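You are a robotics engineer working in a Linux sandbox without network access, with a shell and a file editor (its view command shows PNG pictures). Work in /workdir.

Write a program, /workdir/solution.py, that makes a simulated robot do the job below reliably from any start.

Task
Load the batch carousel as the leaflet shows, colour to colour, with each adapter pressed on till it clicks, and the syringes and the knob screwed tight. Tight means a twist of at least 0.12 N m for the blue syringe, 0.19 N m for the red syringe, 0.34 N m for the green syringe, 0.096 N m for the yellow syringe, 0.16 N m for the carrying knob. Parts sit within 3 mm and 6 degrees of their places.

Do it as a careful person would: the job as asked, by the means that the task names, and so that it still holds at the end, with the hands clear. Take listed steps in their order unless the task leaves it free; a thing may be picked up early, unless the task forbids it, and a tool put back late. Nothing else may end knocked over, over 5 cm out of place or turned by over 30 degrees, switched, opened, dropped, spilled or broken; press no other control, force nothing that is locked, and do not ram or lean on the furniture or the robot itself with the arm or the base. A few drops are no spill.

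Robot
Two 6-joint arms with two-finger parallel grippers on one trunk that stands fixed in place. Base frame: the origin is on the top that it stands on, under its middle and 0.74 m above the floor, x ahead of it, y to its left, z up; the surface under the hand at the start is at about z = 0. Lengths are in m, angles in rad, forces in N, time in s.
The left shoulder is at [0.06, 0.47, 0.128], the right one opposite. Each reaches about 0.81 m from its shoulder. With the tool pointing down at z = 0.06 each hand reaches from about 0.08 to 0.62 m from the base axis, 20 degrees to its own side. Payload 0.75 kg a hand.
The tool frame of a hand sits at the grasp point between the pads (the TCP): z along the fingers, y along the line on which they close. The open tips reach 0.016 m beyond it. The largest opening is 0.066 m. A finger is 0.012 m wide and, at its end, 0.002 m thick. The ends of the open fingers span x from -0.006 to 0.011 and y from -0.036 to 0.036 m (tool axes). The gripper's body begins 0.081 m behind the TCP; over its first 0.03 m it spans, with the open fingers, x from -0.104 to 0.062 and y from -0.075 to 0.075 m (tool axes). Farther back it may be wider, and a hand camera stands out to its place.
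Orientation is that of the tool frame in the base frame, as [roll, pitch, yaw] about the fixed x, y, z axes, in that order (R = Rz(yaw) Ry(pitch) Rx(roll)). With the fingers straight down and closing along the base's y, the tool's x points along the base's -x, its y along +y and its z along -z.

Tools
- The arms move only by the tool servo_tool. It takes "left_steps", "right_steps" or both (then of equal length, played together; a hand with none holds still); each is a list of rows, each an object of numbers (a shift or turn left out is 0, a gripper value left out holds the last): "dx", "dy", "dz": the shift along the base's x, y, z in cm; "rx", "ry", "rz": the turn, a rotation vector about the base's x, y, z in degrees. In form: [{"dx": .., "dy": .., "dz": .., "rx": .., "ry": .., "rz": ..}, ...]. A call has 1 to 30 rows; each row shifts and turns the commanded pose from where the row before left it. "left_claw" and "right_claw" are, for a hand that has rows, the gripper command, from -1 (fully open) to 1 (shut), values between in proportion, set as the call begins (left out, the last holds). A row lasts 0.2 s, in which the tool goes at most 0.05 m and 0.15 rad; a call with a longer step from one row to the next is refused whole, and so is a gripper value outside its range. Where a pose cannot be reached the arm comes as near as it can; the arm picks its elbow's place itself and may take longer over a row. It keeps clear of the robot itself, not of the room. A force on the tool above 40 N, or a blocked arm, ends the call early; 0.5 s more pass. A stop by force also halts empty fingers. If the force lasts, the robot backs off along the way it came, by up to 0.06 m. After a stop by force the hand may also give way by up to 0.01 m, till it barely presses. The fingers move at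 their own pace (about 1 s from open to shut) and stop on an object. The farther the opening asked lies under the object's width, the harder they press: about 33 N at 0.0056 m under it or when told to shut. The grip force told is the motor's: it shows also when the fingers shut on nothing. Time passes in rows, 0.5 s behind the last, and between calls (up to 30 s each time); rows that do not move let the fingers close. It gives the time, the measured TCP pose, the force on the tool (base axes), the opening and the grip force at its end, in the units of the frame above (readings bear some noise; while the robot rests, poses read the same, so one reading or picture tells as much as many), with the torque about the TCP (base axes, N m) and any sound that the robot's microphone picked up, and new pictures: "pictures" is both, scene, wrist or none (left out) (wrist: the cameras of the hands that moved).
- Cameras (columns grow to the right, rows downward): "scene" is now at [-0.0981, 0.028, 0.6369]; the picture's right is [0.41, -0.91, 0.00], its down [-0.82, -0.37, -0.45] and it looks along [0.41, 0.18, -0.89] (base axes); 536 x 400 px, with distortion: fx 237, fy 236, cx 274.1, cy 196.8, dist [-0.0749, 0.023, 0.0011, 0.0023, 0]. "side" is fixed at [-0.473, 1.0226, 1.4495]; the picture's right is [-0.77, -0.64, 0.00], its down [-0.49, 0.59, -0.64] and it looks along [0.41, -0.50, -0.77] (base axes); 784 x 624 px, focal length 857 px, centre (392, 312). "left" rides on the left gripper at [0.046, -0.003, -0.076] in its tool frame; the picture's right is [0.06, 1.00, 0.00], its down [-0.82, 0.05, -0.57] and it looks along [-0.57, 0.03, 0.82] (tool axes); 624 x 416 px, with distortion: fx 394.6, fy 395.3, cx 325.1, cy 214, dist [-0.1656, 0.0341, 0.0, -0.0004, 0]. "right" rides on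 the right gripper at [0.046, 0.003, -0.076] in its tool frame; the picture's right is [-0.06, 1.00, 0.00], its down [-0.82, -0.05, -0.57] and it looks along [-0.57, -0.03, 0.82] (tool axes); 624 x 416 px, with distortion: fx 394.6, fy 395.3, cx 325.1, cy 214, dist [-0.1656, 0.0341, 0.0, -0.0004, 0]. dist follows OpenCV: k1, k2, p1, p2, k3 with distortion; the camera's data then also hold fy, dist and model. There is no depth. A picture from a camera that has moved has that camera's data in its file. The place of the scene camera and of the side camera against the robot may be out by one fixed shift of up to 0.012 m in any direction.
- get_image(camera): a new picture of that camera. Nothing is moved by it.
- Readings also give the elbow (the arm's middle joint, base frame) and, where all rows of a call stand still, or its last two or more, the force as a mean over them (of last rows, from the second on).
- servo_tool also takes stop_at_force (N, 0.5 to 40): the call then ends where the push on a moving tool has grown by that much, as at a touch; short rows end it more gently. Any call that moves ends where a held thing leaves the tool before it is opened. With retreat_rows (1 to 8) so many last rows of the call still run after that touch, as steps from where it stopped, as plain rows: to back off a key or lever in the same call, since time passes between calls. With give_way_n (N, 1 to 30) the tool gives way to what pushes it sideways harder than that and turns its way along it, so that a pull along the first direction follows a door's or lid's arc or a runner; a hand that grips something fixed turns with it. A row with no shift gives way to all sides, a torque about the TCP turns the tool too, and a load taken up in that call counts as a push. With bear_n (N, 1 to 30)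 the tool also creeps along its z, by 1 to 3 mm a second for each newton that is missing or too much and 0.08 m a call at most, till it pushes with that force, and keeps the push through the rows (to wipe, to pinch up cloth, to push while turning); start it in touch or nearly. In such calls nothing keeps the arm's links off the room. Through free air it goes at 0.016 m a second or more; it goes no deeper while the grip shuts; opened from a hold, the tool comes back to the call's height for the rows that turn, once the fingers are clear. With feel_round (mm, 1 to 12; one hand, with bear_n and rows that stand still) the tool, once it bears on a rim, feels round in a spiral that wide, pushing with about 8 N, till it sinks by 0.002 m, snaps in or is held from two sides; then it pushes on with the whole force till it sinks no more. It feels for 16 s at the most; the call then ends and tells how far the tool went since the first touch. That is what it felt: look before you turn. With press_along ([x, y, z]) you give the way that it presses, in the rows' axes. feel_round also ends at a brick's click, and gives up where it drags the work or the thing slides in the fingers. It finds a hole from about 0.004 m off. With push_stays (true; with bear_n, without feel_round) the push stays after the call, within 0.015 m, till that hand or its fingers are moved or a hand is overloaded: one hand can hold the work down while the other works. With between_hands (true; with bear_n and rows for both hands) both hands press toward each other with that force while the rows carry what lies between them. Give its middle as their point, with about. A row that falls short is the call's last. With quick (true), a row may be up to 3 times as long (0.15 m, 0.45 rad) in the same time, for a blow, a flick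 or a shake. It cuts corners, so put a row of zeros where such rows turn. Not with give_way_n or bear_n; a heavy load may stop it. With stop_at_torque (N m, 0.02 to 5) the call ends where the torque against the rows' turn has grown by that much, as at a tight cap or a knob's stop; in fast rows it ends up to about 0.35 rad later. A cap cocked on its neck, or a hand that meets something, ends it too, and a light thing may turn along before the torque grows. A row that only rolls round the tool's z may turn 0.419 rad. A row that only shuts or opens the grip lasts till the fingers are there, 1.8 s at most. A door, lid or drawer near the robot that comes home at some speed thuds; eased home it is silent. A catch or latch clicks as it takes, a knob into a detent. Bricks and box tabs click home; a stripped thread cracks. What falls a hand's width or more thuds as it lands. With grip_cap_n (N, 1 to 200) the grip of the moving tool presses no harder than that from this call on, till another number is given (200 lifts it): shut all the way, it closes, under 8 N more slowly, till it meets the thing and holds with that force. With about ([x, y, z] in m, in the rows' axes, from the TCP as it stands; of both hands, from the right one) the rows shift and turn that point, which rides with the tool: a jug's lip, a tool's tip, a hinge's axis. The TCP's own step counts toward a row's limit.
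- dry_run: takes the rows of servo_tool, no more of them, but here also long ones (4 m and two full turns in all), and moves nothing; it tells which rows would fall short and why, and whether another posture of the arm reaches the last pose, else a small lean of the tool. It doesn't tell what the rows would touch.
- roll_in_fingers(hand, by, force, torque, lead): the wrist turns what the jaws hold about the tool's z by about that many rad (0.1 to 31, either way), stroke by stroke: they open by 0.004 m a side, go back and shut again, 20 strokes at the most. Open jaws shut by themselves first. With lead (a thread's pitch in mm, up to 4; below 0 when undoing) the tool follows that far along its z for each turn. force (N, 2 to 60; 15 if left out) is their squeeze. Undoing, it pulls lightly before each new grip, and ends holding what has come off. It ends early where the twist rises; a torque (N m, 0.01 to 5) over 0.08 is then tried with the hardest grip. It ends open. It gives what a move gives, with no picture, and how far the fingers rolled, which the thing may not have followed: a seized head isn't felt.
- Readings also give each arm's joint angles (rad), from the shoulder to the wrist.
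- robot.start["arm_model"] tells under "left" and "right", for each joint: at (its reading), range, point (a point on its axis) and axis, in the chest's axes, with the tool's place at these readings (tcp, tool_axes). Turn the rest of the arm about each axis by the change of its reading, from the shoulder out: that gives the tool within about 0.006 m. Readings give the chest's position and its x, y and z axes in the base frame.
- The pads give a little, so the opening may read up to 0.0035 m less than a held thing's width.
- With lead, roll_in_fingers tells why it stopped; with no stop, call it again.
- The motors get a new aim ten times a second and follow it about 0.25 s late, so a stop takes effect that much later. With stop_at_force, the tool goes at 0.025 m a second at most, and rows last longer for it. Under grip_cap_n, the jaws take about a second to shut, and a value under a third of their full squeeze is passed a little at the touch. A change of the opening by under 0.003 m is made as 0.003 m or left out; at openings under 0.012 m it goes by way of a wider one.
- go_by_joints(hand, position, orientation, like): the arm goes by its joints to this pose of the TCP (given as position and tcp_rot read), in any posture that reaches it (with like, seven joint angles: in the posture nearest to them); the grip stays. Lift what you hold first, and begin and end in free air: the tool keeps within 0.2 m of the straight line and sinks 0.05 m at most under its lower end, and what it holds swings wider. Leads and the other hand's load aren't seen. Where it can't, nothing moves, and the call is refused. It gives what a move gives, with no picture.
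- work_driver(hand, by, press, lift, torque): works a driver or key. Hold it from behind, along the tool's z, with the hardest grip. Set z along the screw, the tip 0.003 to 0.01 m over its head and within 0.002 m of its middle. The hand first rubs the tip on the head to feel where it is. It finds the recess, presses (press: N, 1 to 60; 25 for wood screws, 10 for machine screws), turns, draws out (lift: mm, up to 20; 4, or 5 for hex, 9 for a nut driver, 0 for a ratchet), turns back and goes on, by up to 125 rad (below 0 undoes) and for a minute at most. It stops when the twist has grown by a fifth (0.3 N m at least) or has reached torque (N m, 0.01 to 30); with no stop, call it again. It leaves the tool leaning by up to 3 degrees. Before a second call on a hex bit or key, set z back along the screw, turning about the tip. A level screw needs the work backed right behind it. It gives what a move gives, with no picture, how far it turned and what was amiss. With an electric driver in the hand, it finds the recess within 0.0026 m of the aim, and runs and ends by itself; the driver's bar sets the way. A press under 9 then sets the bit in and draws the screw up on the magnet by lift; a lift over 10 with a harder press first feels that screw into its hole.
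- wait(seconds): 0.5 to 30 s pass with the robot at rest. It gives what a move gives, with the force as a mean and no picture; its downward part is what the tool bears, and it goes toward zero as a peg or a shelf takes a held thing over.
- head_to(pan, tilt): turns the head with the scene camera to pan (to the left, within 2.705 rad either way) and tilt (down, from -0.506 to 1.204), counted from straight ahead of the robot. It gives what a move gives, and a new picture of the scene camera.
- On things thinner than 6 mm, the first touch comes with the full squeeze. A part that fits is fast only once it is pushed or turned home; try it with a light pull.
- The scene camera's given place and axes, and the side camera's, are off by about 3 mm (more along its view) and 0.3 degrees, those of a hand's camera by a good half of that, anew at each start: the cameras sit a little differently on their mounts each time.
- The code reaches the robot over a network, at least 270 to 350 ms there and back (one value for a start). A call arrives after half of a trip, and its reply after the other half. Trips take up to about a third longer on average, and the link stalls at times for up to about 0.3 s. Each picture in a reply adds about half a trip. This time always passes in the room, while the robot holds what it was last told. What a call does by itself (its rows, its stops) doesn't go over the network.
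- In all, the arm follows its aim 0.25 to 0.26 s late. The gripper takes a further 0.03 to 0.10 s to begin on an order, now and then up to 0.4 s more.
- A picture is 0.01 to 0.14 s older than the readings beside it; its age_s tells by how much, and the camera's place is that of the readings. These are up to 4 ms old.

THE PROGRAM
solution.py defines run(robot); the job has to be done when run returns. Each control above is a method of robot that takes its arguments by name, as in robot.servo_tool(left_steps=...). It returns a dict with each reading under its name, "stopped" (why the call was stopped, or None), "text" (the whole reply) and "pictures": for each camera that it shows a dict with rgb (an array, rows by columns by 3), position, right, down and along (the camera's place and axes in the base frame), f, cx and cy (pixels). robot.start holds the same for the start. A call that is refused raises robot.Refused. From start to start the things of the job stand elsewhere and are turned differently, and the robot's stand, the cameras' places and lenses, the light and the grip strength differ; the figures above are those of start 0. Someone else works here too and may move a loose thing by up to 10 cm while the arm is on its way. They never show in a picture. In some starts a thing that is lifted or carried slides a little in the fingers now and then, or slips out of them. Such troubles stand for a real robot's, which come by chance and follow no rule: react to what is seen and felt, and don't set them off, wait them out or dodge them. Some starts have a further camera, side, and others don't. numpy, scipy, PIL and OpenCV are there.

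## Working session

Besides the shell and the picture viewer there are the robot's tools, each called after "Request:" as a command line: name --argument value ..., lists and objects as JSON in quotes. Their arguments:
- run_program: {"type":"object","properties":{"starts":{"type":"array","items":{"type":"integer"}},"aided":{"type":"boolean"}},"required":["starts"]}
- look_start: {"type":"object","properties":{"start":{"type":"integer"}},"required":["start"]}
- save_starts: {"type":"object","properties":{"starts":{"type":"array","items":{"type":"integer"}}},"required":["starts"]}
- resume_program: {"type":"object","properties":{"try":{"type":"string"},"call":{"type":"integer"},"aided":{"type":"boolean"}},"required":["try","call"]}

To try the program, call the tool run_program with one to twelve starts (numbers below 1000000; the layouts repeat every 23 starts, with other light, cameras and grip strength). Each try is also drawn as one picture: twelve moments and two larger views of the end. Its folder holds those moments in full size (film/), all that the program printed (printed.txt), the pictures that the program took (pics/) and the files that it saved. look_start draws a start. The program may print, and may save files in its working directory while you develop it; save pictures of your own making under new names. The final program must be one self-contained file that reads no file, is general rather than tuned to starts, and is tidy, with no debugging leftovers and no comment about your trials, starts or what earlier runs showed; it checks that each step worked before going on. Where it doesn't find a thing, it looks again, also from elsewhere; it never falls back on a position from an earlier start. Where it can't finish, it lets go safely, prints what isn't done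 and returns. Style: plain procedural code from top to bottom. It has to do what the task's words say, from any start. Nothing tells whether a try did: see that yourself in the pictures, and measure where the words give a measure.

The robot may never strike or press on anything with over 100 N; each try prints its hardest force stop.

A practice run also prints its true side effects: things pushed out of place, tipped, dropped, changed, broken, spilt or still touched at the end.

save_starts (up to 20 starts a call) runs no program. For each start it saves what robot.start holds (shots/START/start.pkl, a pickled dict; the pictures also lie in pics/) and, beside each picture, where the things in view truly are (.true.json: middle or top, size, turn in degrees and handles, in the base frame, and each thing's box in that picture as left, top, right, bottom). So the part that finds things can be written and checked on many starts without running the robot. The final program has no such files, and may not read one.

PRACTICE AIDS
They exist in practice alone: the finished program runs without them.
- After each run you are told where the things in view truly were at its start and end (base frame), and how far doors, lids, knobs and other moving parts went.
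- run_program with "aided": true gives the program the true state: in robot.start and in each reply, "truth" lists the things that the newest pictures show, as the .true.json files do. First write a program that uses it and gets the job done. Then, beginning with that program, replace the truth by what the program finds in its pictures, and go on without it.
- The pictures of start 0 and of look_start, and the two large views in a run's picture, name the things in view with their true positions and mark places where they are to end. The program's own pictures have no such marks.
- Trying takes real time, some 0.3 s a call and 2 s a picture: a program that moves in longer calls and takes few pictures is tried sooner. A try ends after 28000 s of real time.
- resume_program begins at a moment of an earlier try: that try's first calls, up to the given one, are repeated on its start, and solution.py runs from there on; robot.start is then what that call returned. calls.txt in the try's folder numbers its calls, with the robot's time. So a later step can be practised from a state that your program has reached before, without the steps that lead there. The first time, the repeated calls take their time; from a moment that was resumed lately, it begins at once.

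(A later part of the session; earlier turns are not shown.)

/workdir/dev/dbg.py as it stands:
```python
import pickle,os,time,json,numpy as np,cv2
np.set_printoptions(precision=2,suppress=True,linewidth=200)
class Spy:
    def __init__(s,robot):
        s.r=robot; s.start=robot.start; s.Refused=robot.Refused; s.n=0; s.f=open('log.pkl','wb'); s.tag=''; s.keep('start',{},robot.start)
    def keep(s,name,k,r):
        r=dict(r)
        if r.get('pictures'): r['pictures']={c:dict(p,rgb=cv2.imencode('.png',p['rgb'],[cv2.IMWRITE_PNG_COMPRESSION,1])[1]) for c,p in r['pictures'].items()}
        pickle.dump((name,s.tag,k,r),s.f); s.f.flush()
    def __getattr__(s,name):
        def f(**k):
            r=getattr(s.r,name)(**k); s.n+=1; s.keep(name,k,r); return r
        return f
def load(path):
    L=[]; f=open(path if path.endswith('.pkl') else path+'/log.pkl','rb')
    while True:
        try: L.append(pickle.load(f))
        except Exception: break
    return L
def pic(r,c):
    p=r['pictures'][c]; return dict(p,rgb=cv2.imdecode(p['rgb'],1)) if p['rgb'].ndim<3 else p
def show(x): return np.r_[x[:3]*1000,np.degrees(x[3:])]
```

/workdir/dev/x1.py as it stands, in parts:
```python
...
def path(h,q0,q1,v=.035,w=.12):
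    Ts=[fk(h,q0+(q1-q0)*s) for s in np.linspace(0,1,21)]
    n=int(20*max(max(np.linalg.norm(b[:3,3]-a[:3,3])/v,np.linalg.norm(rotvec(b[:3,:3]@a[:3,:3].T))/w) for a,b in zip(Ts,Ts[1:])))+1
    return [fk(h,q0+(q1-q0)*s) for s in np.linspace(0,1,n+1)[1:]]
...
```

```bash
cd /workdir; cat dev/grid.py dev/crop.py dev/lg.py; ls shots/0/pics; cat shots/0/pics/*scene.true.json | head -c 3000; ls v | head -100
```

```text
import sys,cv2,numpy as np
out=sys.argv[1]; cols=int(sys.argv[2]); sc=float(sys.argv[3]); fs=sys.argv[4:]
ims=[]
for f in fs:
    i=cv2.imread(f); i=cv2.resize(i,None,fx=sc,fy=sc,interpolation=cv2.INTER_CUBIC if sc>1 else cv2.INTER_AREA)
    cv2.putText(i,f.split('/')[-1][:-4],(3,14),0,0.5,(0,255,255),1); ims.append(i)
H=max(i.shape[0] for i in ims);W=max(i.shape[1] for i in ims)
ims=[np.pad(i,((0,H-i.shape[0]),(0,W-i.shape[1]),(0,0))) for i in ims]
while len(ims)%cols: ims.append(ims[0]*0)
cv2.imwrite(out,np.vstack([np.hstack(ims[r:r+cols]) for r in range(0,len(ims),cols)]))
import pickle,sys,cv2,numpy as np
def crop(p,x,y,r=60,sc=4):
    im=np.pad(p['rgb'][:,:,::-1],((r,r),(r,r),(0,0)))[y:y+2*r,x:x+2*r]
    return cv2.resize(im,None,fx=sc,fy=sc,interpolation=cv2.INTER_CUBIC)
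def tile(ims,cols,out):
    H=max(i.shape[0] for i in ims);W=max(i.shape[1] for i in ims)
    ims=[np.pad(i,((0,H-i.shape[0]),(0,W-i.shape[1]),(0,0))) for i in ims]
    while len(ims)%cols: ims.append(ims[0]*0)
    cv2.imwrite(out,np.vstack([np.hstack(ims[r:r+cols]) for r in range(0,len(ims),cols)]))
import pickle,sys,cv2,numpy as np
# usage: lg.py log out cols scale cam idx...
sys.path.insert(0,"dev"); from dbg import load,pic
L=load(sys.argv[1]);out=sys.argv[2];cols=int(sys.argv[3]);sc=float(sys.argv[4]);cams=sys.argv[5].split(',')
idx=[]
for a in sys.argv[6:]:
    if '-' in a: x,y=a.split('-'); idx+=range(int(x),min(int(y)+1,len(L)))
    else: idx.append(int(a))
ims=[]
for i in idx:
    for cam in cams:
        p=L[i][3].get('pictures',{}).get(cam)
        if p is None: continue
        p=pic(L[i][3],cam)
        im=cv2.resize(p['rgb'][:,:,::-1],None,fx=sc,fy=sc,interpolation=cv2.INTER_CUBIC if sc>1 else cv2.INTER_AREA).copy()
        cv2.putText(im,f'{i} {L[i][1]}',(3,14),0,0.5,(0,255,255),1); ims.append(im)
H=max(i.shape[0] for i in ims);W=max(i.shape[1] for i in ims)
ims=[np.pad(i,((0,H-i.shape[0]),(0,W-i.shape[1]),(0,0))) for i in ims]
while len(ims)%cols: ims.append(ims[0]*0)
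cv2.imwrite(out,np.vstack([np.hstack(ims[r:r+cols]) for r in range(0,len(ims),cols)]))
000_left.json
000_left.png
000_left.true.json
000_right.json
000_right.png
000_right.true.json
000_scene.json
000_scene.png
000_scene.true.json
000_side.json
000_side.png
000_side.true.json
{"time_s": 0.0, "things": [{"name": "batch carousel", "centre": [0.281, 0.2, 0.024], "size": [0.2, 0.2, 0.048], "yaw": -86.0, "tilt": 0, "foot_top_z": [0.0, 0.048], "box": [242, 140, 307, 195]}, {"name": "blue vial cup", "centre": [0.13, 0.257, 0.012], "size": [0.042, 0.042, 0.024], "yaw": 11.0, "tilt": 0, "foot_top_z": [0.0, 0.024], "box": [228, 191, 242, 206]}, {"name": "blue vial", "centre": [0.273, 0.368, 0.029], "size": [0.03, 0.03, 0.057], "yaw": 28.0, "tilt": 0, "foot_top_z": [0.0, 0.057], "box": [220, 139, 231, 156]}, {"name": "red vial cup", "centre": [0.29, 0.434, 0.012], "size": [0.042, 0.042, 0.024], "yaw": 121.0, "tilt": 0, "foot_top_z": [0.0, 0.024], "box": [204, 133, 219, 147]}, {"name": "red vial", "centre": [0.117, 0.338, 0.029], "size": [0.03, 0.03, 0.057], "yaw": 58.0, "tilt": 0, "foot_top_z": [0.0, 0.057], "box": [202, 182, 215, 199]}, {"name": "green vial cup", "centre": [0.365, 0.427, 0.012], "size": [0.042, 0.042, 0.024], "yaw": -92.0, "tilt": 0, "foot_top_z": [0.0, 0.024], "box": [218, 119, 231, 133]}, {"name": "green vial", "centre": [0.429, 0.188, 0.029], "size": [0.03, 0.03, 0.057], "yaw": -177.0, "tilt": 0, "foot_top_z": [0.0, 0.057], "box": [291, 123, 300, 140]}, {"name": "yellow vial cup", "centre": [0.201, 0.383, 0.012], "size": [0.042, 0.042, 0.024], "yaw": 151.0, "tilt": 0, "foot_top_z": [0.0, 0.024], "box": [203, 158, 218, 173]}, {"name": "yellow vial", "centre": [0.428, 0.457, 0.029], "size": [0.03, 0.03, 0.057], "yaw": 85.0, "tilt": 0, "foot_top_z": [0.0, 0.057],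 "box": [220, 100, 231, 115]}, {"name": "blue vial adapter", "centre": [0.361, 0.017, 0.015], "size": [0.029, 0.029, 0.029], "yaw": 75.0, "tilt": 0, "foot_top_z": [0.0, 0.029], "box": [332, 162, 343, 172]}, {"name": "blue syringe", "centre": [0.121, 0.017, 0.009], "size": [0.03, 0.019, 0.098], "yaw": 30.0, "tilt": 89, "foot_top_z": [-0.001, 0.019], "box": [293, 227, 330, 238]}, {"name": "red vial adapter", "centre": [0.443, 0.135, 0.015], "size": [0.029, 0.029, 0.029], "yaw": 169.0, "tilt": 0, "foot_top_z": [0.0, 0.029], "box": [307, 132, 316, 142]}, {"name": "red syringe", "centre": [0.256, -0.144, 0.009], "size": [0.03, 0.019, 0.098], "yaw": 76.0, "tilt": 89, "foot_top_z": [-0.001, 0.019], "box": [370, 199, 391, 228]}, {"name": "green vial adapter", "centre": [0.284, 0.026, 0.015], "size": [0.029, 0.029, 0.029], "yaw": -8.0, "tilt": 0, "foot_top_z": [0.0, 0.029], "box": [322, 180, 332, 191]}, {"name": "green syringe", "centre": [0.216, 0.005, 0.009], "size": [0.03, 0.019, 0.098], "yaw": -6.0, "tilt": 89, "foot_top_z": [-0.001, 0.019], "box": [310, 198, 344, 217]}, {"name": "yellow vial adapter", "centre": [0.103, 0.181, 0.015], "size": [0.029, 0.029, 0.029], "yaw": 83.0, "tilt": 0, "foot_top_z": [0.0, 0.029], "box": [249, 211, 260, 222]}]}a.png
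b.png
g.png
m.png
m0.png
m1.png
n.png
```

View /workdir/start0/pics/000_side.png

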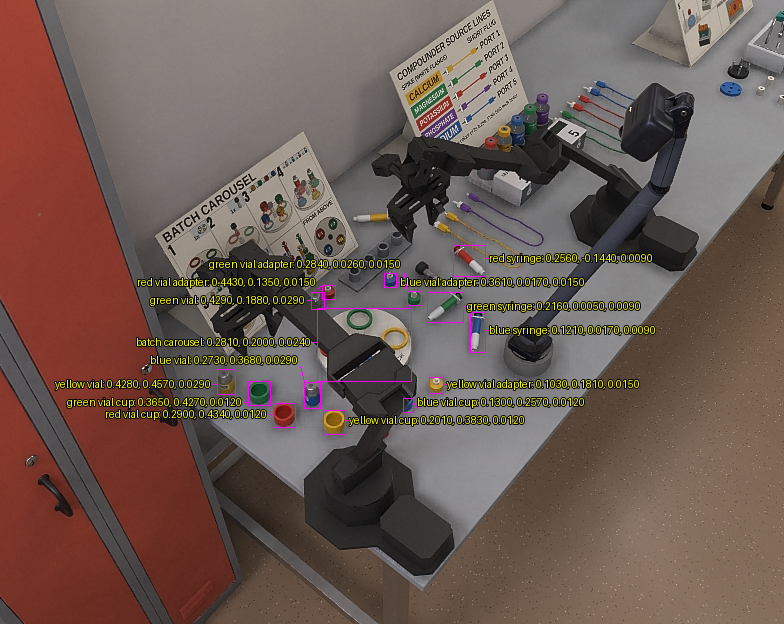

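```bash
cd /workdir; ls runs/; ls runs/001* runs/002* runs/003*| head -60; cat runs/014_start17/printed.txt | head -60
```

```text
003_start7
004_start2
005_start2
005_start25
006_start10
006_start17
006_start28
006_start5
007_start17
008_start17
009_start17
010_start17
011_start17
012_start17
013_start17
014_start17
runs/003_start7:
pics
[np.float64(0.012), np.float64(0.001), np.float64(0.012), np.float64(-0.003), np.float64(-0.016), np.float64(-0.024), np.float64(0.021), np.float64(-0.011)]
vial 24
hold 0.8200588311895167 (0.25, 0.0, 120, 55) [-1.26 -0.13  1.56  0.1   1.14 -1.5 ] [ 0.89  0.24  1.64  1.04  1.09 -1.61]
shut 25 err [-1.12  1.56  2.34  0.23 -0.02  0.08] F [0.5, 1.1, 1.2] w 0.026 None
 aim 0.25 from -0.002 turned 23.7 now 0.179 [np.float64(0.135), np.float64(0.147), np.float64(0.149)] None 0.0258 21.3 [-1.1, 4.6, -7.9] None
adapter 24
hold 0.8200588311895167 (0.25, 0.0, 120, 55) [-1.25 -0.07  1.59  0.09  1.05 -1.5 ] [ 0.89  0.24  1.64  1.04  1.09 -1.61]
shut 49 err [-0.49  0.55 -2.02 -0.29 -0.13  0.14] F [-3.2, -3.1, -0.5] w 0.0249 None
 aim 0.25 from 0.051 turned 19.5 now -0.162 [np.float64(-0.215), np.float64(-0.206), np.float64(-0.211)] stopped in row 12 (left hand): the torque grew by the amount asked; the commanded pose is now the measured one 0.0245 19.1 [0.7, 1.0, -1.3] None
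 aim 0.35 from -0.211 turned 22.1 now 0.303 [np.float64(0.257), np.float64(0.217), np.float64(0.214)] None 0.0238 18.3 [-0.5, -0.7, -0.3] None
vial tip 24
hold 0.8200588311895167 (0.25, 0.0, 120, 55) [-1.26 -0.13  1.56  0.1   1.14 -1.5 ] [ 0.89  0.24  1.64  1.04  1.09 -1.61]
shut 73 err [ 0.23 -0.24  0.53 -0.02  0.18 -0.06] F [0.2, 0.0, -0.2] w 0.0289 None
 aim 0.25 from 0.007 turned 23.6 now 0.072 [np.float64(0.069), np.float64(0.097), np.float64(0.104)] None 0.0289 19.4 [-1.8, 4.5, -7.0] None
vial 200
hold 0.8200588311895167 (0.25, 0.0, 120, 55) [-1.26 -0.13  1.56  0.1   1.14 -1.5 ] [ 0.89  0.24  1.64  1.04  1.09 -1.61]
shut 94 err [-0.39 -0.41 -0.59 -0.09  0.22  0.05] F [-0.1, 1.1, 1.1] w 0.0258 None
 aim 0.25 from -0.016 turned 23.5 now 0.117 [np.float64(0.106), np.float64(0.082), np.float64(0.047)] None 0.0258 32.8 [-1.2, 3.2, -2.6] None
adapter 200
hold 0.8200588311895167 (0.25, 0.0, 120, 55) [-1.25 -0.07  1.59  0.09  1.05 -1.5 ] [ 0.89  0.24  1.64  1.04  1.09 -1.61]
shut 116 err [ 2.31 -0.18  2.72  0.24 -0.52 -0.09] F [0.5, 1.7, -0.6] w 0.0266 None
 aim 0.25 from -0.068 turned 11.3 now -0.087 [np.float64(-0.065), np.float64(-0.076), np.float64(-0.071)] stopped in row 8 (left hand): the torque grew by the amount asked; the commanded pose is now the measured one 0.0253 33.0 [0.1, 0.5, -0.9] None
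 aim 0.35 from -0.071 turned 21.9 now 0.4 [np.float64(0.436), np.float64(0.365), np.float64(0.419)] None 0.0245 33.3 [0.2, 1.8, -2.6] Nonels: cannot access 'runs/001*': No such file or directory
ls: cannot access 'runs/002*': No such file or directory
```

```bash
cd /workdir; python3 dev/lg.py runs/014_start17/log.pkl v/m.png 3 0.8 right 40-120; python3 - <<'E'
import sys; sys.path.insert(0,'dev')
from dbg import *
for d in ['004_start2','005_start2']:
    try:
        L=pickle.load(open(f'runs/{d}/log.pkl','rb')); print(d,type(L),len(L))
    except Exception as e: print(d,e)
E
ls runs/004_start2 runs/004_start2/pics | head -50
```

```text
004_start2 [Errno 2] No such file or directory: 'runs/004_start2/log.pkl'
005_start2 <class 'list'> 103
runs/004_start2:
calls.txt
film
film.png
pics
printed.txt
solution.py

runs/004_start2/pics:
000_left.json
000_left.png
000_right.json
000_right.png
000_scene.json
000_scene.png
000_side.json
000_side.png
001_left.json
001_left.png
002_left.json
002_left.png
003_left.json
003_left.png
005_left.json
005_left.png
006_left.json
006_left.png
007_left.json
007_left.png
009_left.json
009_left.png
010_left.json
010_left.png
011_left.json
011_left.png
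013_left.json
013_left.png
014_left.json
014_left.png
016_left.json
016_left.png
017_left.json
017_left.png
019_scene.json
019_scene.png
```

View /workdir/v/m.png

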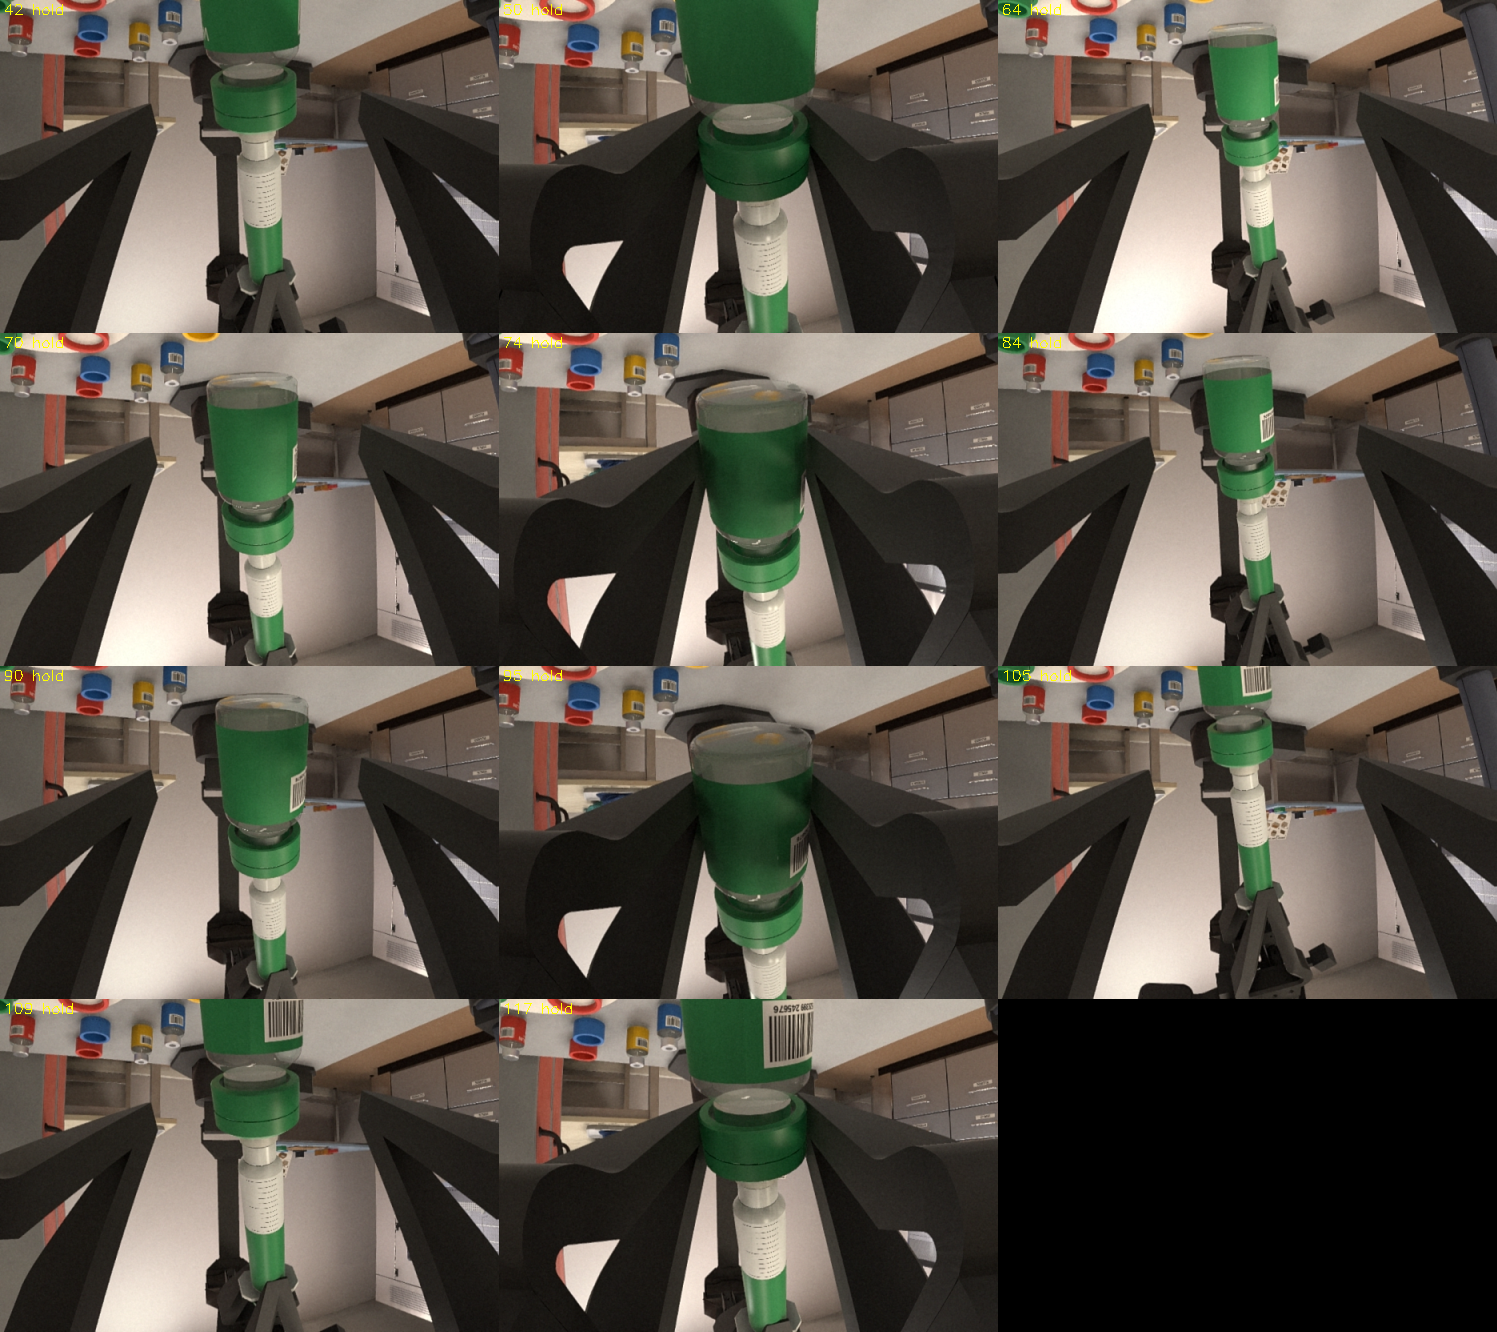

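```bash
cd /workdir; cat > solution.py <<'E'
def run(robot):
    robot.servo_tool(left_steps=[{}]*8,right_steps=[{}]*8,left_claw=1,right_claw=1,pictures='none')
    r=robot.wait(seconds=1)
    print('grip',r['left_grasp_force'],r['right_grasp_force'],'side' in robot.start['pictures'])
E
```

```text
(no output)
```

Request:
run_program --starts '[0,1,3,4,6,8,9,11,12,13,14,15]' --aided true

```text
start 0: the program ran to its end; ended at 5 s after 2 calls; force stops 0; side effects: none; picture: runs/015_start0/film.png
truly, at the start (base frame, m): batch carousel middle [0.281, 0.2, 0.024], turned -86.0 degrees; blue vial cup middle [0.13, 0.257, 0.012], turned 11.0 degrees; blue vial middle [0.273, 0.368, 0.029], turned 28.0 degrees; red vial cup middle [0.29, 0.434, 0.012], turned 121.0 degrees; red vial middle [0.117, 0.338, 0.029], turned 58.0 degrees; green vial cup middle [0.365, 0.427, 0.012], turned -92.0 degrees; green vial middle [0.429, 0.188, 0.029], turned -177.0 degrees; yellow vial cup middle [0.201, 0.383, 0.012], turned 151.0 degrees; yellow vial middle [0.428, 0.457, 0.029], turned 85.0 degrees; blue vial adapter middle [0.361, 0.017, 0.015], turned 75.0 degrees; blue syringe middle [0.121, 0.017, 0.009], turned 30.0 degrees; red vial adapter middle [0.443, 0.135, 0.015], turned 169.0 degrees; red syringe middle [0.256, -0.144, 0.009], turned 76.0 degrees; green vial adapter middle [0.284, 0.026, 0.015], turned -8.0 degrees; green syringe middle [0.216, 0.005, 0.009], turned -6.0 degrees; yellow vial adapter middle [0.103, 0.181, 0.015], turned 83.0 degrees
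truly, at the end (base frame, m): batch carousel middle [0.281, 0.2, 0.024], turned -86.0 degrees; blue vial cup middle [0.13, 0.257, 0.012], turned 11.0 degrees; blue vial middle [0.273, 0.368, 0.029], turned 28.0 degrees; red vial cup middle [0.29, 0.434, 0.012], turned 121.0 degrees; red vial middle [0.117, 0.338, 0.029], turned 58.0 degrees; green vial cup middle [0.365, 0.427, 0.012], turned -92.0 degrees; green vial middle [0.429, 0.188, 0.029], turned -177.0 degrees; yellow vial cup middle [0.201, 0.383, 0.012], turned 151.0 degrees; yellow vial middle [0.428, 0.457, 0.029], turned 85.0 degrees; blue vial adapter middle [0.361, 0.017, 0.015], turned 75.0 degrees; blue syringe middle [0.121, 0.017, 0.009], turned 30.0 degrees; red vial adapter middle [0.443, 0.135, 0.015], turned 169.0 degrees; red syringe middle [0.256, -0.144, 0.009], turned 76.0 degrees; green vial adapter middle [0.284, 0.026, 0.015], turned -8.0 degrees; green syringe middle [0.216, 0.005, 0.009], turned -6.0 degrees; yellow vial adapter middle [0.103, 0.181, 0.015], turned 83.0 degrees
grip 24.6 25.7 True

start 1: the program ran to its end; ended at 5 s after 2 calls; force stops 0; side effects: none; picture: runs/015_start1/film.png
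truly, at the start (base frame, m): batch carousel middle [0.326, 0.23, 0.024], turned -92.0 degrees; blue vial cup middle [0.379, 0.42, 0.012], turned -120.0 degrees; blue vial middle [0.486, 0.518, 0.029], turned -133.0 degrees; red vial cup middle [0.351, 0.504, 0.012], turned -33.0 degrees; red vial middle [0.491, 0.417, 0.029], turned 173.0 degrees; green vial cup middle [0.234, 0.518, 0.012], turned -13.0 degrees; green vial middle [0.478, 0.315, 0.029], turned -23.0 degrees; yellow vial cup middle [0.268, 0.405, 0.012], turned 152.0 degrees; yellow vial middle [0.138, 0.282, 0.029], turned 42.0 degrees; blue vial adapter middle [0.221, 0.072, 0.015], turned -53.0 degrees; blue syringe middle [0.353, 0.028, 0.009], turned 60.0 degrees; red vial adapter middle [0.253, 0.02, 0.015], turned -3.0 degrees; red syringe middle [0.375, 0.08, 0.009], turned 87.0 degrees; green vial adapter middle [0.158, 0.152, 0.015], turned 143.0 degrees; green syringe middle [0.448, -0.006, 0.017], turned 176.0 degrees; yellow vial adapter middle [0.122, 0.0, 0.015], turned 148.0 degrees
truly, at the end (base frame, m): batch carousel middle [0.326, 0.23, 0.024], turned -92.0 degrees; blue vial cup middle [0.379, 0.42, 0.012], turned -120.0 degrees; blue vial middle [0.486, 0.518, 0.029], turned -133.0 degrees; red vial cup middle [0.351, 0.504, 0.012], turned -33.0 degrees; red vial middle [0.491, 0.417, 0.029], turned 173.0 degrees; green vial cup middle [0.234, 0.518, 0.012], turned -13.0 degrees; green vial middle [0.478, 0.315, 0.029], turned -23.0 degrees; yellow vial cup middle [0.268, 0.405, 0.012], turned 152.0 degrees; yellow vial middle [0.138, 0.282, 0.029], turned 42.0 degrees; blue vial adapter middle [0.221, 0.072, 0.015], turned -53.0 degrees; blue syringe middle [0.353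, 0.028, 0.009], turned 60.0 degrees; red vial adapter middle [0.253, 0.02, 0.015], turned -3.0 degrees; red syringe middle [0.375, 0.08, 0.009], turned 87.0 degrees; green vial adapter middle [0.158, 0.152, 0.015], turned 143.0 degrees; green syringe middle [0.448, -0.006, 0.017], turned 176.0 degrees; yellow vial adapter middle [0.122, 0.0, 0.015], turned 148.0 degrees
grip 25.2 23.4 True

start 3: the program ran to its end; ended at 5 s after 2 calls; force stops 0; side effects: none; picture: runs/015_start3/film.png
truly, at the start (base frame, m): batch carousel middle [0.386, 0.284, 0.024], turned 172.0 degrees; blue vial cup middle [0.393, 0.543, 0.012], turned 27.0 degrees; blue vial middle [0.199, 0.425, 0.029], turned 95.0 degrees; red vial cup middle [0.216, 0.255, 0.012], turned 173.0 degrees; red vial middle [0.13, 0.287, 0.029], turned 147.0 degrees; green vial cup middle [0.587, 0.53, 0.012], turned -178.0 degrees; green vial middle [0.352, 0.47, 0.029], turned -65.0 degrees; yellow vial cup middle [0.249, 0.495, 0.012], turned -121.0 degrees; yellow vial middle [0.475, 0.466, 0.029], turned -61.0 degrees; blue vial adapter middle [0.315, 0.093, 0.015], turned 18.0 degrees; blue syringe middle [0.394, -0.06, 0.009], turned 41.0 degrees; red vial adapter middle [0.371, -0.117, 0.015], turned -95.0 degrees; red syringe middle [0.335, -0.031, 0.009], turned -177.0 degrees; green vial adapter middle [0.263, 0.041, 0.015], turned -158.0 degrees; green syringe middle [0.234, -0.073, 0.009], turned 44.0 degrees; yellow vial adapter middle [0.082, 0.069, 0.015], turned 138.0 degrees
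truly, at the end (base frame, m): batch carousel middle [0.386, 0.284, 0.024], turned 172.0 degrees; blue vial cup middle [0.393, 0.543, 0.012], turned 27.0 degrees; blue vial middle [0.199, 0.425, 0.029], turned 95.0 degrees; red vial cup middle [0.216, 0.255, 0.012], turned 173.0 degrees; red vial middle [0.13, 0.287, 0.029], turned 147.0 degrees; green vial cup middle [0.587, 0.53, 0.012], turned -178.0 degrees; green vial middle [0.352, 0.47, 0.029], turned -65.0 degrees; yellow vial cup middle [0.249, 0.495, 0.012], turned -121.0 degrees; yellow vial middle [0.475, 0.466, 0.029], turned -61.0 degrees; blue vial adapter middle [0.315, 0.093, 0.015], turned 18.0 degrees; blue syringe middle [0.394, -0.06, 0.009], turned 41.0 degrees; red vial adapter middle [0.371, -0.117, 0.015], turned -95.0 degrees; red syringe middle [0.335, -0.031, 0.009], turned -177.0 degrees; green vial adapter middle [0.263, 0.041, 0.015], turned -158.0 degrees; green syringe middle [0.234, -0.073, 0.009], turned 44.0 degrees; yellow vial adapter middle [0.082, 0.069, 0.015], turned 138.0 degrees
grip 23.9 25.1 True

start 4: the program ran to its end; ended at 5 s after 2 calls; force stops 0; side effects: none; picture: runs/015_start4/film.png
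truly, at the start (base frame, m): batch carousel middle [0.204, 0.183, 0.024], turned -173.0 degrees; blue vial cup middle [0.258, 0.34, 0.012], turned 30.0 degrees; blue vial middle [0.352, 0.164, 0.029], turned -103.0 degrees; red vial cup middle [0.36, 0.268, 0.012], turned 161.0 degrees; red vial middle [0.227, 0.433, 0.029], turned 171.0 degrees; green vial cup middle [0.406, 0.435, 0.012], turned -37.0 degrees; green vial middle [0.471, 0.466, 0.029], turned -107.0 degrees; yellow vial cup middle [0.187, 0.345, 0.012], turned -7.0 degrees; yellow vial middle [0.351, 0.37, 0.029], turned -120.0 degrees; blue vial adapter middle [0.587, -0.091, 0.015], turned -73.0 degrees; blue syringe middle [0.432, 0.263, 0.009], turned 19.0 degrees; red vial adapter middle [0.352, 0.097, 0.015], turned -37.0 degrees; red syringe middle [0.303, -0.075, 0.009], turned -68.0 degrees; green vial adapter middle [0.141, -0.008, 0.015], turned 4.0 degrees; green syringe middle [0.417, 0.125, 0.012], turned -178.0 degrees; yellow vial adapter middle [0.355, -0.144, 0.015], turned 173.0 degrees
truly, at the end (base frame, m): batch carousel middle [0.204, 0.183, 0.024], turned -173.0 degrees; blue vial cup middle [0.258, 0.34, 0.012], turned 30.0 degrees; blue vial middle [0.352, 0.164, 0.029], turned -103.0 degrees; red vial cup middle [0.36, 0.268, 0.012], turned 161.0 degrees; red vial middle [0.227, 0.433, 0.029], turned 171.0 degrees; green vial cup middle [0.406, 0.435, 0.012], turned -37.0 degrees; green vial middle [0.471, 0.466, 0.029], turned -107.0 degrees; yellow vial cup middle [0.187, 0.345, 0.012], turned -7.0 degrees; yellow vial middle [0.351, 0.37, 0.029], turned -120.0 degrees; blue vial adapter middle [0.587, -0.091, 0.015], turned -73.0 degrees; blue syringe middle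 [0.432, 0.263, 0.009], turned 19.0 degrees; red vial adapter middle [0.352, 0.097, 0.015], turned -37.0 degrees; red syringe middle [0.303, -0.075, 0.009], turned -68.0 degrees; green vial adapter middle [0.141, -0.008, 0.015], turned 4.0 degrees; green syringe middle [0.417, 0.125, 0.012], turned -178.0 degrees; yellow vial adapter middle [0.355, -0.144, 0.015], turned 173.0 degrees
grip 25.2 25.6 True

start 6: the program ran to its end; ended at 5 s after 2 calls; force stops 0; side effects: none; picture: runs/015_start6/film.png
truly, at the start (base frame, m): batch carousel middle [0.29, 0.24, 0.024], turned -90.0 degrees; blue vial cup middle [0.34, 0.404, 0.012], turned 160.0 degrees; blue vial middle [0.425, 0.303, 0.029], turned -162.0 degrees; red vial cup middle [0.162, 0.095, 0.012], turned 49.0 degrees; red vial middle [0.483, 0.521, 0.029], turned 45.0 degrees; green vial cup middle [0.41, 0.504, 0.012], turned -99.0 degrees; green vial middle [0.249, 0.506, 0.029], turned 56.0 degrees; yellow vial cup middle [0.216, 0.441, 0.012], turned -11.0 degrees; yellow vial middle [0.446, 0.185, 0.029], turned 15.0 degrees; blue vial adapter middle [0.145, 0.264, 0.015], turned 99.0 degrees; blue syringe middle [0.51, -0.029, 0.009], turned 25.0 degrees; red vial adapter middle [0.251, -0.042, 0.015], turned -79.0 degrees; red syringe middle [0.163, -0.072, 0.009], turned -60.0 degrees; green vial adapter middle [0.304, 0.092, 0.015], turned 95.0 degrees; green syringe middle [0.337, -0.034, 0.009], turned -25.0 degrees; yellow vial adapter middle [0.207, 0.025, 0.015], turned -103.0 degrees
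truly, at the end (base frame, m): batch carousel middle [0.29, 0.24, 0.024], turned -90.0 degrees; blue vial cup middle [0.34, 0.404, 0.012], turned 160.0 degrees; blue vial middle [0.425, 0.303, 0.029], turned -162.0 degrees; red vial cup middle [0.162, 0.095, 0.012], turned 49.0 degrees; red vial middle [0.483, 0.521, 0.029], turned 45.0 degrees; green vial cup middle [0.41, 0.504, 0.012], turned -99.0 degrees; green vial middle [0.249, 0.506, 0.029], turned 56.0 degrees; yellow vial cup middle [0.216, 0.441, 0.012], turned -11.0 degrees; yellow vial middle [0.446, 0.185, 0.029], turned 15.0 degrees; blue vial adapter middle [0.145, 0.264, 0.015], turned 99.0 degrees; blue syringe middle [0.51, -0.029, 0.009], turned 25.0 degrees; red vial adapter middle [0.251, -0.042, 0.015], turned -79.0 degrees; red syringe middle [0.163, -0.072, 0.009], turned -60.0 degrees; green vial adapter middle [0.304, 0.092, 0.015], turned 95.0 degrees; green syringe middle [0.337, -0.034, 0.009], turned -25.0 degrees; yellow vial adapter middle [0.207, 0.025, 0.015], turned -103.0 degrees
grip 23.4 23.4 True

start 8: the program ran to its end; ended at 5 s after 2 calls; force stops 0; side effects: none; picture: runs/015_start8/film.png
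truly, at the start (base frame, m): batch carousel middle [0.329, 0.228, 0.024], turned -87.0 degrees; blue vial cup middle [0.187, 0.38, 0.012], turned -72.0 degrees; blue vial middle [0.456, 0.465, 0.029], turned 57.0 degrees; red vial cup middle [0.438, 0.391, 0.012], turned -62.0 degrees; red vial middle [0.393, 0.512, 0.029], turned 173.0 degrees; green vial cup middle [0.141, 0.201, 0.012], turned -113.0 degrees; green vial middle [0.498, 0.358, 0.029], turned -96.0 degrees; yellow vial cup middle [0.244, 0.553, 0.012], turned -173.0 degrees; yellow vial middle [0.367, 0.438, 0.029], turned -67.0 degrees; blue vial adapter middle [0.303, 0.038, 0.015], turned -19.0 degrees; blue syringe middle [0.473, 0.299, 0.009], turned -13.0 degrees; red vial adapter middle [0.252, 0.085, 0.015], turned 166.0 degrees; red syringe middle [0.158, 0.097, 0.009], turned -44.0 degrees; green vial adapter middle [0.251, 0.39, 0.015], turned 22.0 degrees; green syringe middle [0.446, -0.093, 0.009], turned 60.0 degrees; yellow vial adapter middle [0.374, 0.055, 0.015], turned -145.0 degrees
truly, at the end (base frame, m): batch carousel middle [0.329, 0.228, 0.024], turned -87.0 degrees; blue vial cup middle [0.187, 0.38, 0.012], turned -72.0 degrees; blue vial middle [0.456, 0.465, 0.029], turned 57.0 degrees; red vial cup middle [0.438, 0.391, 0.012], turned -62.0 degrees; red vial middle [0.393, 0.512, 0.029], turned 173.0 degrees; green vial cup middle [0.141, 0.201, 0.012], turned -113.0 degrees; green vial middle [0.498, 0.358, 0.029], turned -96.0 degrees; yellow vial cup middle [0.244, 0.553, 0.012], turned -173.0 degrees; yellow vial middle [0.367, 0.438, 0.029], turned -67.0 degrees; blue vial adapter middle [0.303, 0.038, 0.015], turned -19.0 degrees; blue syringe middle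 [0.473, 0.299, 0.009], turned -13.0 degrees; red vial adapter middle [0.252, 0.085, 0.015], turned 166.0 degrees; red syringe middle [0.158, 0.097, 0.009], turned -44.0 degrees; green vial adapter middle [0.251, 0.39, 0.015], turned 22.0 degrees; green syringe middle [0.446, -0.093, 0.009], turned 60.0 degrees; yellow vial adapter middle [0.374, 0.055, 0.015], turned -145.0 degrees
grip 26.0 24.5 True

start 9: the program ran to its end; ended at 5 s after 2 calls; force stops 0; side effects: none; picture: runs/015_start9/film.png
truly, at the start (base frame, m): batch carousel middle [0.29, 0.19, 0.024], turned -90.0 degrees; blue vial cup middle [0.21, 0.434, 0.012], turned -89.0 degrees; blue vial middle [0.404, 0.367, 0.029], turned 179.0 degrees; red vial cup middle [0.02, 0.317, 0.012], turned 154.0 degrees; red vial middle [0.515, 0.451, 0.029], turned 178.0 degrees; green vial cup middle [0.44, 0.302, 0.012], turned 55.0 degrees; green vial middle [0.32, 0.343, 0.029], turned 11.0 degrees; yellow vial cup middle [0.29, 0.47, 0.012], turned -78.0 degrees; yellow vial middle [0.256, 0.351, 0.029], turned 68.0 degrees; blue vial adapter middle [0.111, 0.252, 0.015], turned -75.0 degrees; blue syringe middle [0.159, -0.038, 0.009], turned -161.0 degrees; red vial adapter middle [0.434, 0.173, 0.015], turned -85.0 degrees; red syringe middle [0.492, -0.08, 0.009], turned -30.0 degrees; green vial adapter middle [0.327, 0.019, 0.015], turned 108.0 degrees; green syringe middle [0.466, 0.081, 0.012], turned -75.0 degrees; yellow vial adapter middle [0.15, 0.03, 0.015], turned -62.0 degrees
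truly, at the end (base frame, m): batch carousel middle [0.29, 0.19, 0.024], turned -90.0 degrees; blue vial cup middle [0.21, 0.434, 0.012], turned -89.0 degrees; blue vial middle [0.404, 0.367, 0.029], turned 179.0 degrees; red vial cup middle [0.02, 0.317, 0.012], turned 154.0 degrees; red vial middle [0.515, 0.451, 0.029], turned 178.0 degrees; green vial cup middle [0.44, 0.302, 0.012], turned 55.0 degrees; green vial middle [0.32, 0.343, 0.029], turned 11.0 degrees; yellow vial cup middle [0.29, 0.47, 0.012], turned -78.0 degrees; yellow vial middle [0.256, 0.351, 0.029], turned 68.0 degrees; blue vial adapter middle [0.111, 0.252, 0.015], turned -75.0 degrees; blue syringe middle [0.159, -0.038, 0.009], turned -161.0 degrees; red vial adapter middle [0.434, 0.173, 0.015], turned -85.0 degrees; red syringe middle [0.492, -0.08, 0.009], turned -30.0 degrees; green vial adapter middle [0.327, 0.019, 0.015], turned 108.0 degrees; green syringe middle [0.466, 0.081, 0.012], turned -75.0 degrees; yellow vial adapter middle [0.15, 0.03, 0.015], turned -62.0 degrees
grip 26.0 24.9 True

start 11: the program ran to its end; ended at 5 s after 2 calls; force stops 0; side effects: none; picture: runs/015_start11/film.png
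truly, at the start (base frame, m): batch carousel middle [0.278, 0.189, 0.024], turned 90.0 degrees; blue vial cup middle [0.414, 0.352, 0.012], turned 24.0 degrees; blue vial middle [0.453, 0.457, 0.029], turned -26.0 degrees; red vial cup middle [0.275, 0.019, 0.012], turned -52.0 degrees; red vial middle [0.233, 0.367, 0.029], turned 131.0 degrees; green vial cup middle [0.114, 0.307, 0.012], turned 56.0 degrees; green vial middle [0.316, 0.376, 0.029], turned 87.0 degrees; yellow vial cup middle [0.215, 0.445, 0.012], turned 40.0 degrees; yellow vial middle [0.049, 0.262, 0.029], turned 19.0 degrees; blue vial adapter middle [0.157, -0.129, 0.015], turned -9.0 degrees; blue syringe middle [0.171, -0.003, 0.009], turned 30.0 degrees; red vial adapter middle [0.229, -0.122, 0.015], turned -39.0 degrees; red syringe middle [0.438, 0.182, 0.009], turned -144.0 degrees; green vial adapter middle [0.347, -0.096, 0.015], turned 34.0 degrees; green syringe middle [0.099, 0.138, 0.009], turned 81.0 degrees; yellow vial adapter middle [0.309, 0.326, 0.015], turned -20.0 degrees
truly, at the end (base frame, m): batch carousel middle [0.278, 0.189, 0.024], turned 90.0 degrees; blue vial cup middle [0.414, 0.352, 0.012], turned 24.0 degrees; blue vial middle [0.453, 0.457, 0.029], turned -26.0 degrees; red vial cup middle [0.275, 0.019, 0.012], turned -52.0 degrees; red vial middle [0.233, 0.367, 0.029], turned 131.0 degrees; green vial cup middle [0.114, 0.307, 0.012], turned 56.0 degrees; green vial middle [0.316, 0.376, 0.029], turned 87.0 degrees; yellow vial cup middle [0.215, 0.445, 0.012], turned 40.0 degrees; yellow vial middle [0.049, 0.262, 0.029], turned 19.0 degrees; blue vial adapter middle [0.157, -0.129, 0.015], turned -9.0 degrees; blue syringe middle [0.171,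 -0.003, 0.009], turned 30.0 degrees; red vial adapter middle [0.229, -0.122, 0.015], turned -39.0 degrees; red syringe middle [0.438, 0.182, 0.009], turned -144.0 degrees; green vial adapter middle [0.347, -0.096, 0.015], turned 34.0 degrees; green syringe middle [0.099, 0.138, 0.009], turned 81.0 degrees; yellow vial adapter middle [0.309, 0.326, 0.015], turned -20.0 degrees
grip 22.9 24.2 True

start 12: the program ran to its end; ended at 5 s after 2 calls; force stops 0; side effects: none; picture: runs/015_start12/film.png
truly, at the start (base frame, m): batch carousel middle [0.274, 0.194, 0.024], turned 86.0 degrees; blue vial cup middle [0.434, 0.247, 0.012], turned -87.0 degrees; blue vial middle [0.419, 0.44, 0.029], turned -79.0 degrees; red vial cup middle [0.32, 0.348, 0.012], turned 36.0 degrees; red vial middle [0.492, 0.463, 0.029], turned 150.0 degrees; green vial cup middle [0.291, 0.438, 0.012], turned 57.0 degrees; green vial middle [0.225, 0.371, 0.029], turned 46.0 degrees; yellow vial cup middle [0.098, 0.329, 0.012], turned 172.0 degrees; yellow vial middle [0.414, 0.351, 0.029], turned -174.0 degrees; blue vial adapter middle [0.187, -0.111, 0.015], turned 46.0 degrees; blue syringe middle [0.389, -0.159, 0.009], turned 54.0 degrees; red vial adapter middle [0.309, -0.027, 0.015], turned 179.0 degrees; red syringe middle [0.319, -0.152, 0.012], turned 26.0 degrees; green vial adapter middle [0.481, -0.146, 0.015], turned 23.0 degrees; green syringe middle [0.429, 0.148, 0.009], turned 71.0 degrees; yellow vial adapter middle [0.082, 0.159, 0.015], turned -96.0 degrees
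truly, at the end (base frame, m): batch carousel middle [0.274, 0.194, 0.024], turned 86.0 degrees; blue vial cup middle [0.434, 0.247, 0.012], turned -87.0 degrees; blue vial middle [0.419, 0.44, 0.029], turned -79.0 degrees; red vial cup middle [0.32, 0.348, 0.012], turned 36.0 degrees; red vial middle [0.492, 0.463, 0.029], turned 150.0 degrees; green vial cup middle [0.291, 0.438, 0.012], turned 57.0 degrees; green vial middle [0.225, 0.371, 0.029], turned 46.0 degrees; yellow vial cup middle [0.098, 0.329, 0.012], turned 172.0 degrees; yellow vial middle [0.414, 0.351, 0.029], turned -174.0 degrees; blue vial adapter middle [0.187, -0.111, 0.015], turned 46.0 degrees; blue syringe middle [0.389, -0.159, 0.009], turned 54.0 degrees; red vial adapter middle [0.309, -0.027, 0.015], turned 179.0 degrees; red syringe middle [0.319, -0.152, 0.012], turned 26.0 degrees; green vial adapter middle [0.481, -0.146, 0.015], turned 23.0 degrees; green syringe middle [0.429, 0.148, 0.009], turned 71.0 degrees; yellow vial adapter middle [0.082, 0.159, 0.015], turned -96.0 degrees
grip 25.5 25.3 True

start 13: the program ran to its end; ended at 5 s after 2 calls; force stops 0; side effects: none; picture: runs/015_start13/film.png
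truly, at the start (base frame, m): batch carousel middle [0.33, 0.213, 0.024], turned -87.0 degrees; blue vial cup middle [0.482, 0.341, 0.012], turned -156.0 degrees; blue vial middle [0.578, 0.462, 0.029], turned 29.0 degrees; red vial cup middle [0.188, 0.37, 0.012], turned 128.0 degrees; red vial middle [0.402, 0.414, 0.029], turned 151.0 degrees; green vial cup middle [0.289, 0.392, 0.012], turned 63.0 degrees; green vial middle [0.468, 0.448, 0.029], turned -32.0 degrees; yellow vial cup middle [0.306, 0.468, 0.012], turned -84.0 degrees; yellow vial middle [0.117, 0.225, 0.029], turned 151.0 degrees; blue vial adapter middle [0.237, -0.007, 0.015], turned -52.0 degrees; blue syringe middle [0.136, 0.076, 0.009], turned -84.0 degrees; red vial adapter middle [0.57, -0.138, 0.015], turned -94.0 degrees; red syringe middle [0.482, 0.179, 0.009], turned 139.0 degrees; green vial adapter middle [0.14, -0.071, 0.015], turned 17.0 degrees; green syringe middle [0.362, -0.119, 0.009], turned 144.0 degrees; yellow vial adapter middle [0.387, 0.009, 0.015], turned -51.0 degrees
truly, at the end (base frame, m): batch carousel middle [0.33, 0.213, 0.024], turned -87.0 degrees; blue vial cup middle [0.482, 0.341, 0.012], turned -156.0 degrees; blue vial middle [0.578, 0.462, 0.029], turned 29.0 degrees; red vial cup middle [0.188, 0.37, 0.012], turned 128.0 degrees; red vial middle [0.402, 0.414, 0.029], turned 151.0 degrees; green vial cup middle [0.289, 0.392, 0.012], turned 63.0 degrees; green vial middle [0.468, 0.448, 0.029], turned -32.0 degrees; yellow vial cup middle [0.306, 0.468, 0.012], turned -84.0 degrees; yellow vial middle [0.117, 0.225, 0.029], turned 151.0 degrees; blue vial adapter middle [0.237, -0.007, 0.015], turned -52.0 degrees; blue syringe middle [0.136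, 0.076, 0.009], turned -84.0 degrees; red vial adapter middle [0.57, -0.138, 0.015], turned -94.0 degrees; red syringe middle [0.482, 0.179, 0.009], turned 139.0 degrees; green vial adapter middle [0.14, -0.071, 0.015], turned 17.0 degrees; green syringe middle [0.362, -0.119, 0.009], turned 144.0 degrees; yellow vial adapter middle [0.387, 0.009, 0.015], turned -51.0 degrees
grip 24.6 24.4 True

start 14: the program ran to its end; ended at 5 s after 2 calls; force stops 0; side effects: none; picture: runs/015_start14/film.png
truly, at the start (base frame, m): batch carousel middle [0.29, 0.19, 0.024], turned -90.0 degrees; blue vial cup middle [0.236, 0.372, 0.012], turned -4.0 degrees; blue vial middle [0.371, 0.478, 0.029], turned -131.0 degrees; red vial cup middle [0.151, 0.309, 0.012], turned -94.0 degrees; red vial middle [0.44, 0.395, 0.029], turned -117.0 degrees; green vial cup middle [0.338, 0.392, 0.012], turned -98.0 degrees; green vial middle [0.002, 0.321, 0.029], turned 17.0 degrees; yellow vial cup middle [0.227, 0.488, 0.012], turned -116.0 degrees; yellow vial middle [0.472, 0.466, 0.029], turned 80.0 degrees; blue vial adapter middle [0.429, 0.284, 0.015], turned 125.0 degrees; blue syringe middle [0.372, -0.115, 0.016], turned -102.0 degrees; red vial adapter middle [0.538, -0.171, 0.015], turned 70.0 degrees; red syringe middle [0.124, -0.151, 0.009], turned 171.0 degrees; green vial adapter middle [0.094, 0.167, 0.015], turned 84.0 degrees; green syringe middle [0.118, 0.062, 0.009], turned -116.0 degrees; yellow vial adapter middle [0.284, -0.005, 0.015], turned 50.0 degrees
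truly, at the end (base frame, m): batch carousel middle [0.29, 0.19, 0.024], turned -90.0 degrees; blue vial cup middle [0.236, 0.372, 0.012], turned -4.0 degrees; blue vial middle [0.371, 0.478, 0.029], turned -131.0 degrees; red vial cup middle [0.151, 0.309, 0.012], turned -94.0 degrees; red vial middle [0.44, 0.395, 0.029], turned -117.0 degrees; green vial cup middle [0.338, 0.392, 0.012], turned -98.0 degrees; green vial middle [0.002, 0.321, 0.029], turned 17.0 degrees; yellow vial cup middle [0.227, 0.488, 0.012], turned -116.0 degrees; yellow vial middle [0.472, 0.466, 0.029], turned 80.0 degrees; blue vial adapter middle [0.429, 0.284, 0.015], turned 125.0 degrees; blue syringe middle [0.372, -0.115, 0.016], turned -102.0 degrees; red vial adapter middle [0.538, -0.171, 0.015], turned 70.0 degrees; red syringe middle [0.124, -0.151, 0.009], turned 171.0 degrees; green vial adapter middle [0.094, 0.167, 0.015], turned 84.0 degrees; green syringe middle [0.118, 0.062, 0.009], turned -116.0 degrees; yellow vial adapter middle [0.284, -0.005, 0.015], turned 50.0 degrees
grip 24.9 24.5 True

start 15: the program ran to its end; ended at 5 s after 2 calls; force stops 0; side effects: none; picture: runs/015_start15/film.png
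truly, at the start (base frame, m): batch carousel middle [0.309, 0.209, 0.024], turned -94.0 degrees; blue vial cup middle [0.176, 0.388, 0.012], turned 155.0 degrees; blue vial middle [0.397, 0.381, 0.029], turned 59.0 degrees; red vial cup middle [0.553, 0.463, 0.012], turned -70.0 degrees; red vial middle [0.477, 0.285, 0.029], turned -34.0 degrees; green vial cup middle [0.389, 0.446, 0.012], turned -88.0 degrees; green vial middle [0.282, 0.38, 0.029], turned 171.0 degrees; yellow vial cup middle [0.308, 0.473, 0.012], turned 161.0 degrees; yellow vial middle [0.485, 0.222, 0.029], turned -53.0 degrees; blue vial adapter middle [0.414, -0.15, 0.015], turned 12.0 degrees; blue syringe middle [0.539, -0.193, 0.009], turned 111.0 degrees; red vial adapter middle [0.35, -0.153, 0.015], turned 159.0 degrees; red syringe middle [0.322, 0.047, 0.009], turned -46.0 degrees; green vial adapter middle [0.214, -0.003, 0.015], turned -49.0 degrees; green syringe middle [0.262, -0.078, 0.009], turned 129.0 degrees; yellow vial adapter middle [0.161, 0.134, 0.015], turned -169.0 degrees
truly, at the end (base frame, m): batch carousel middle [0.309, 0.209, 0.024], turned -94.0 degrees; blue vial cup middle [0.176, 0.388, 0.012], turned 155.0 degrees; blue vial middle [0.397, 0.381, 0.029], turned 59.0 degrees; red vial cup middle [0.553, 0.463, 0.012], turned -70.0 degrees; red vial middle [0.477, 0.285, 0.029], turned -34.0 degrees; green vial cup middle [0.389, 0.446, 0.012], turned -88.0 degrees; green vial middle [0.282, 0.38, 0.029], turned 171.0 degrees; yellow vial cup middle [0.308, 0.473, 0.012], turned 161.0 degrees; yellow vial middle [0.485, 0.222, 0.029], turned -53.0 degrees; blue vial adapter middle [0.414, -0.15, 0.015], turned 12.0 degrees; blue syringe middle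 [0.539, -0.193, 0.009], turned 111.0 degrees; red vial adapter middle [0.35, -0.153, 0.015], turned 159.0 degrees; red syringe middle [0.322, 0.047, 0.009], turned -46.0 degrees; green vial adapter middle [0.214, -0.003, 0.015], turned -49.0 degrees; green syringe middle [0.262, -0.078, 0.009], turned 129.0 degrees; yellow vial adapter middle [0.161, 0.134, 0.015], turned -169.0 degrees
grip 24.1 23.6 True
```

```bash
cd /workdir; python3 - <<'E'
import sys,pickle; sys.path.insert(0,'dev')
for d in ['005_start2','005_start25','006_start10','006_start5','006_start28','006_start17']:
    try:
        L=pickle.load(open(f'runs/{d}/log.pkl','rb'))
        out=[]
        for e in L:
            r=[x for x in e if isinstance(x,dict) and 'left_width' in x]
            if r:
                r=r[0]
                for h in('left','right'):
                    if r[h+'_grasp_force']>5: out.append((h[0],r[h+'_width'],r[h+'_grasp_force']))
        print(d,len(out),out[:12])
    except Exception as e: print(d,e)
E
```

```text
005_start2 1 [('l', 0.0, 25.8)]
005_start25 1 [('l', 0.0, 25.8)]
006_start10 0 []
006_start5 [Errno 2] No such file or directory: 'runs/006_start5/log.pkl'
006_start28 [Errno 2] No such file or directory: 'runs/006_start28/log.pkl'
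006_start17 0 []
```

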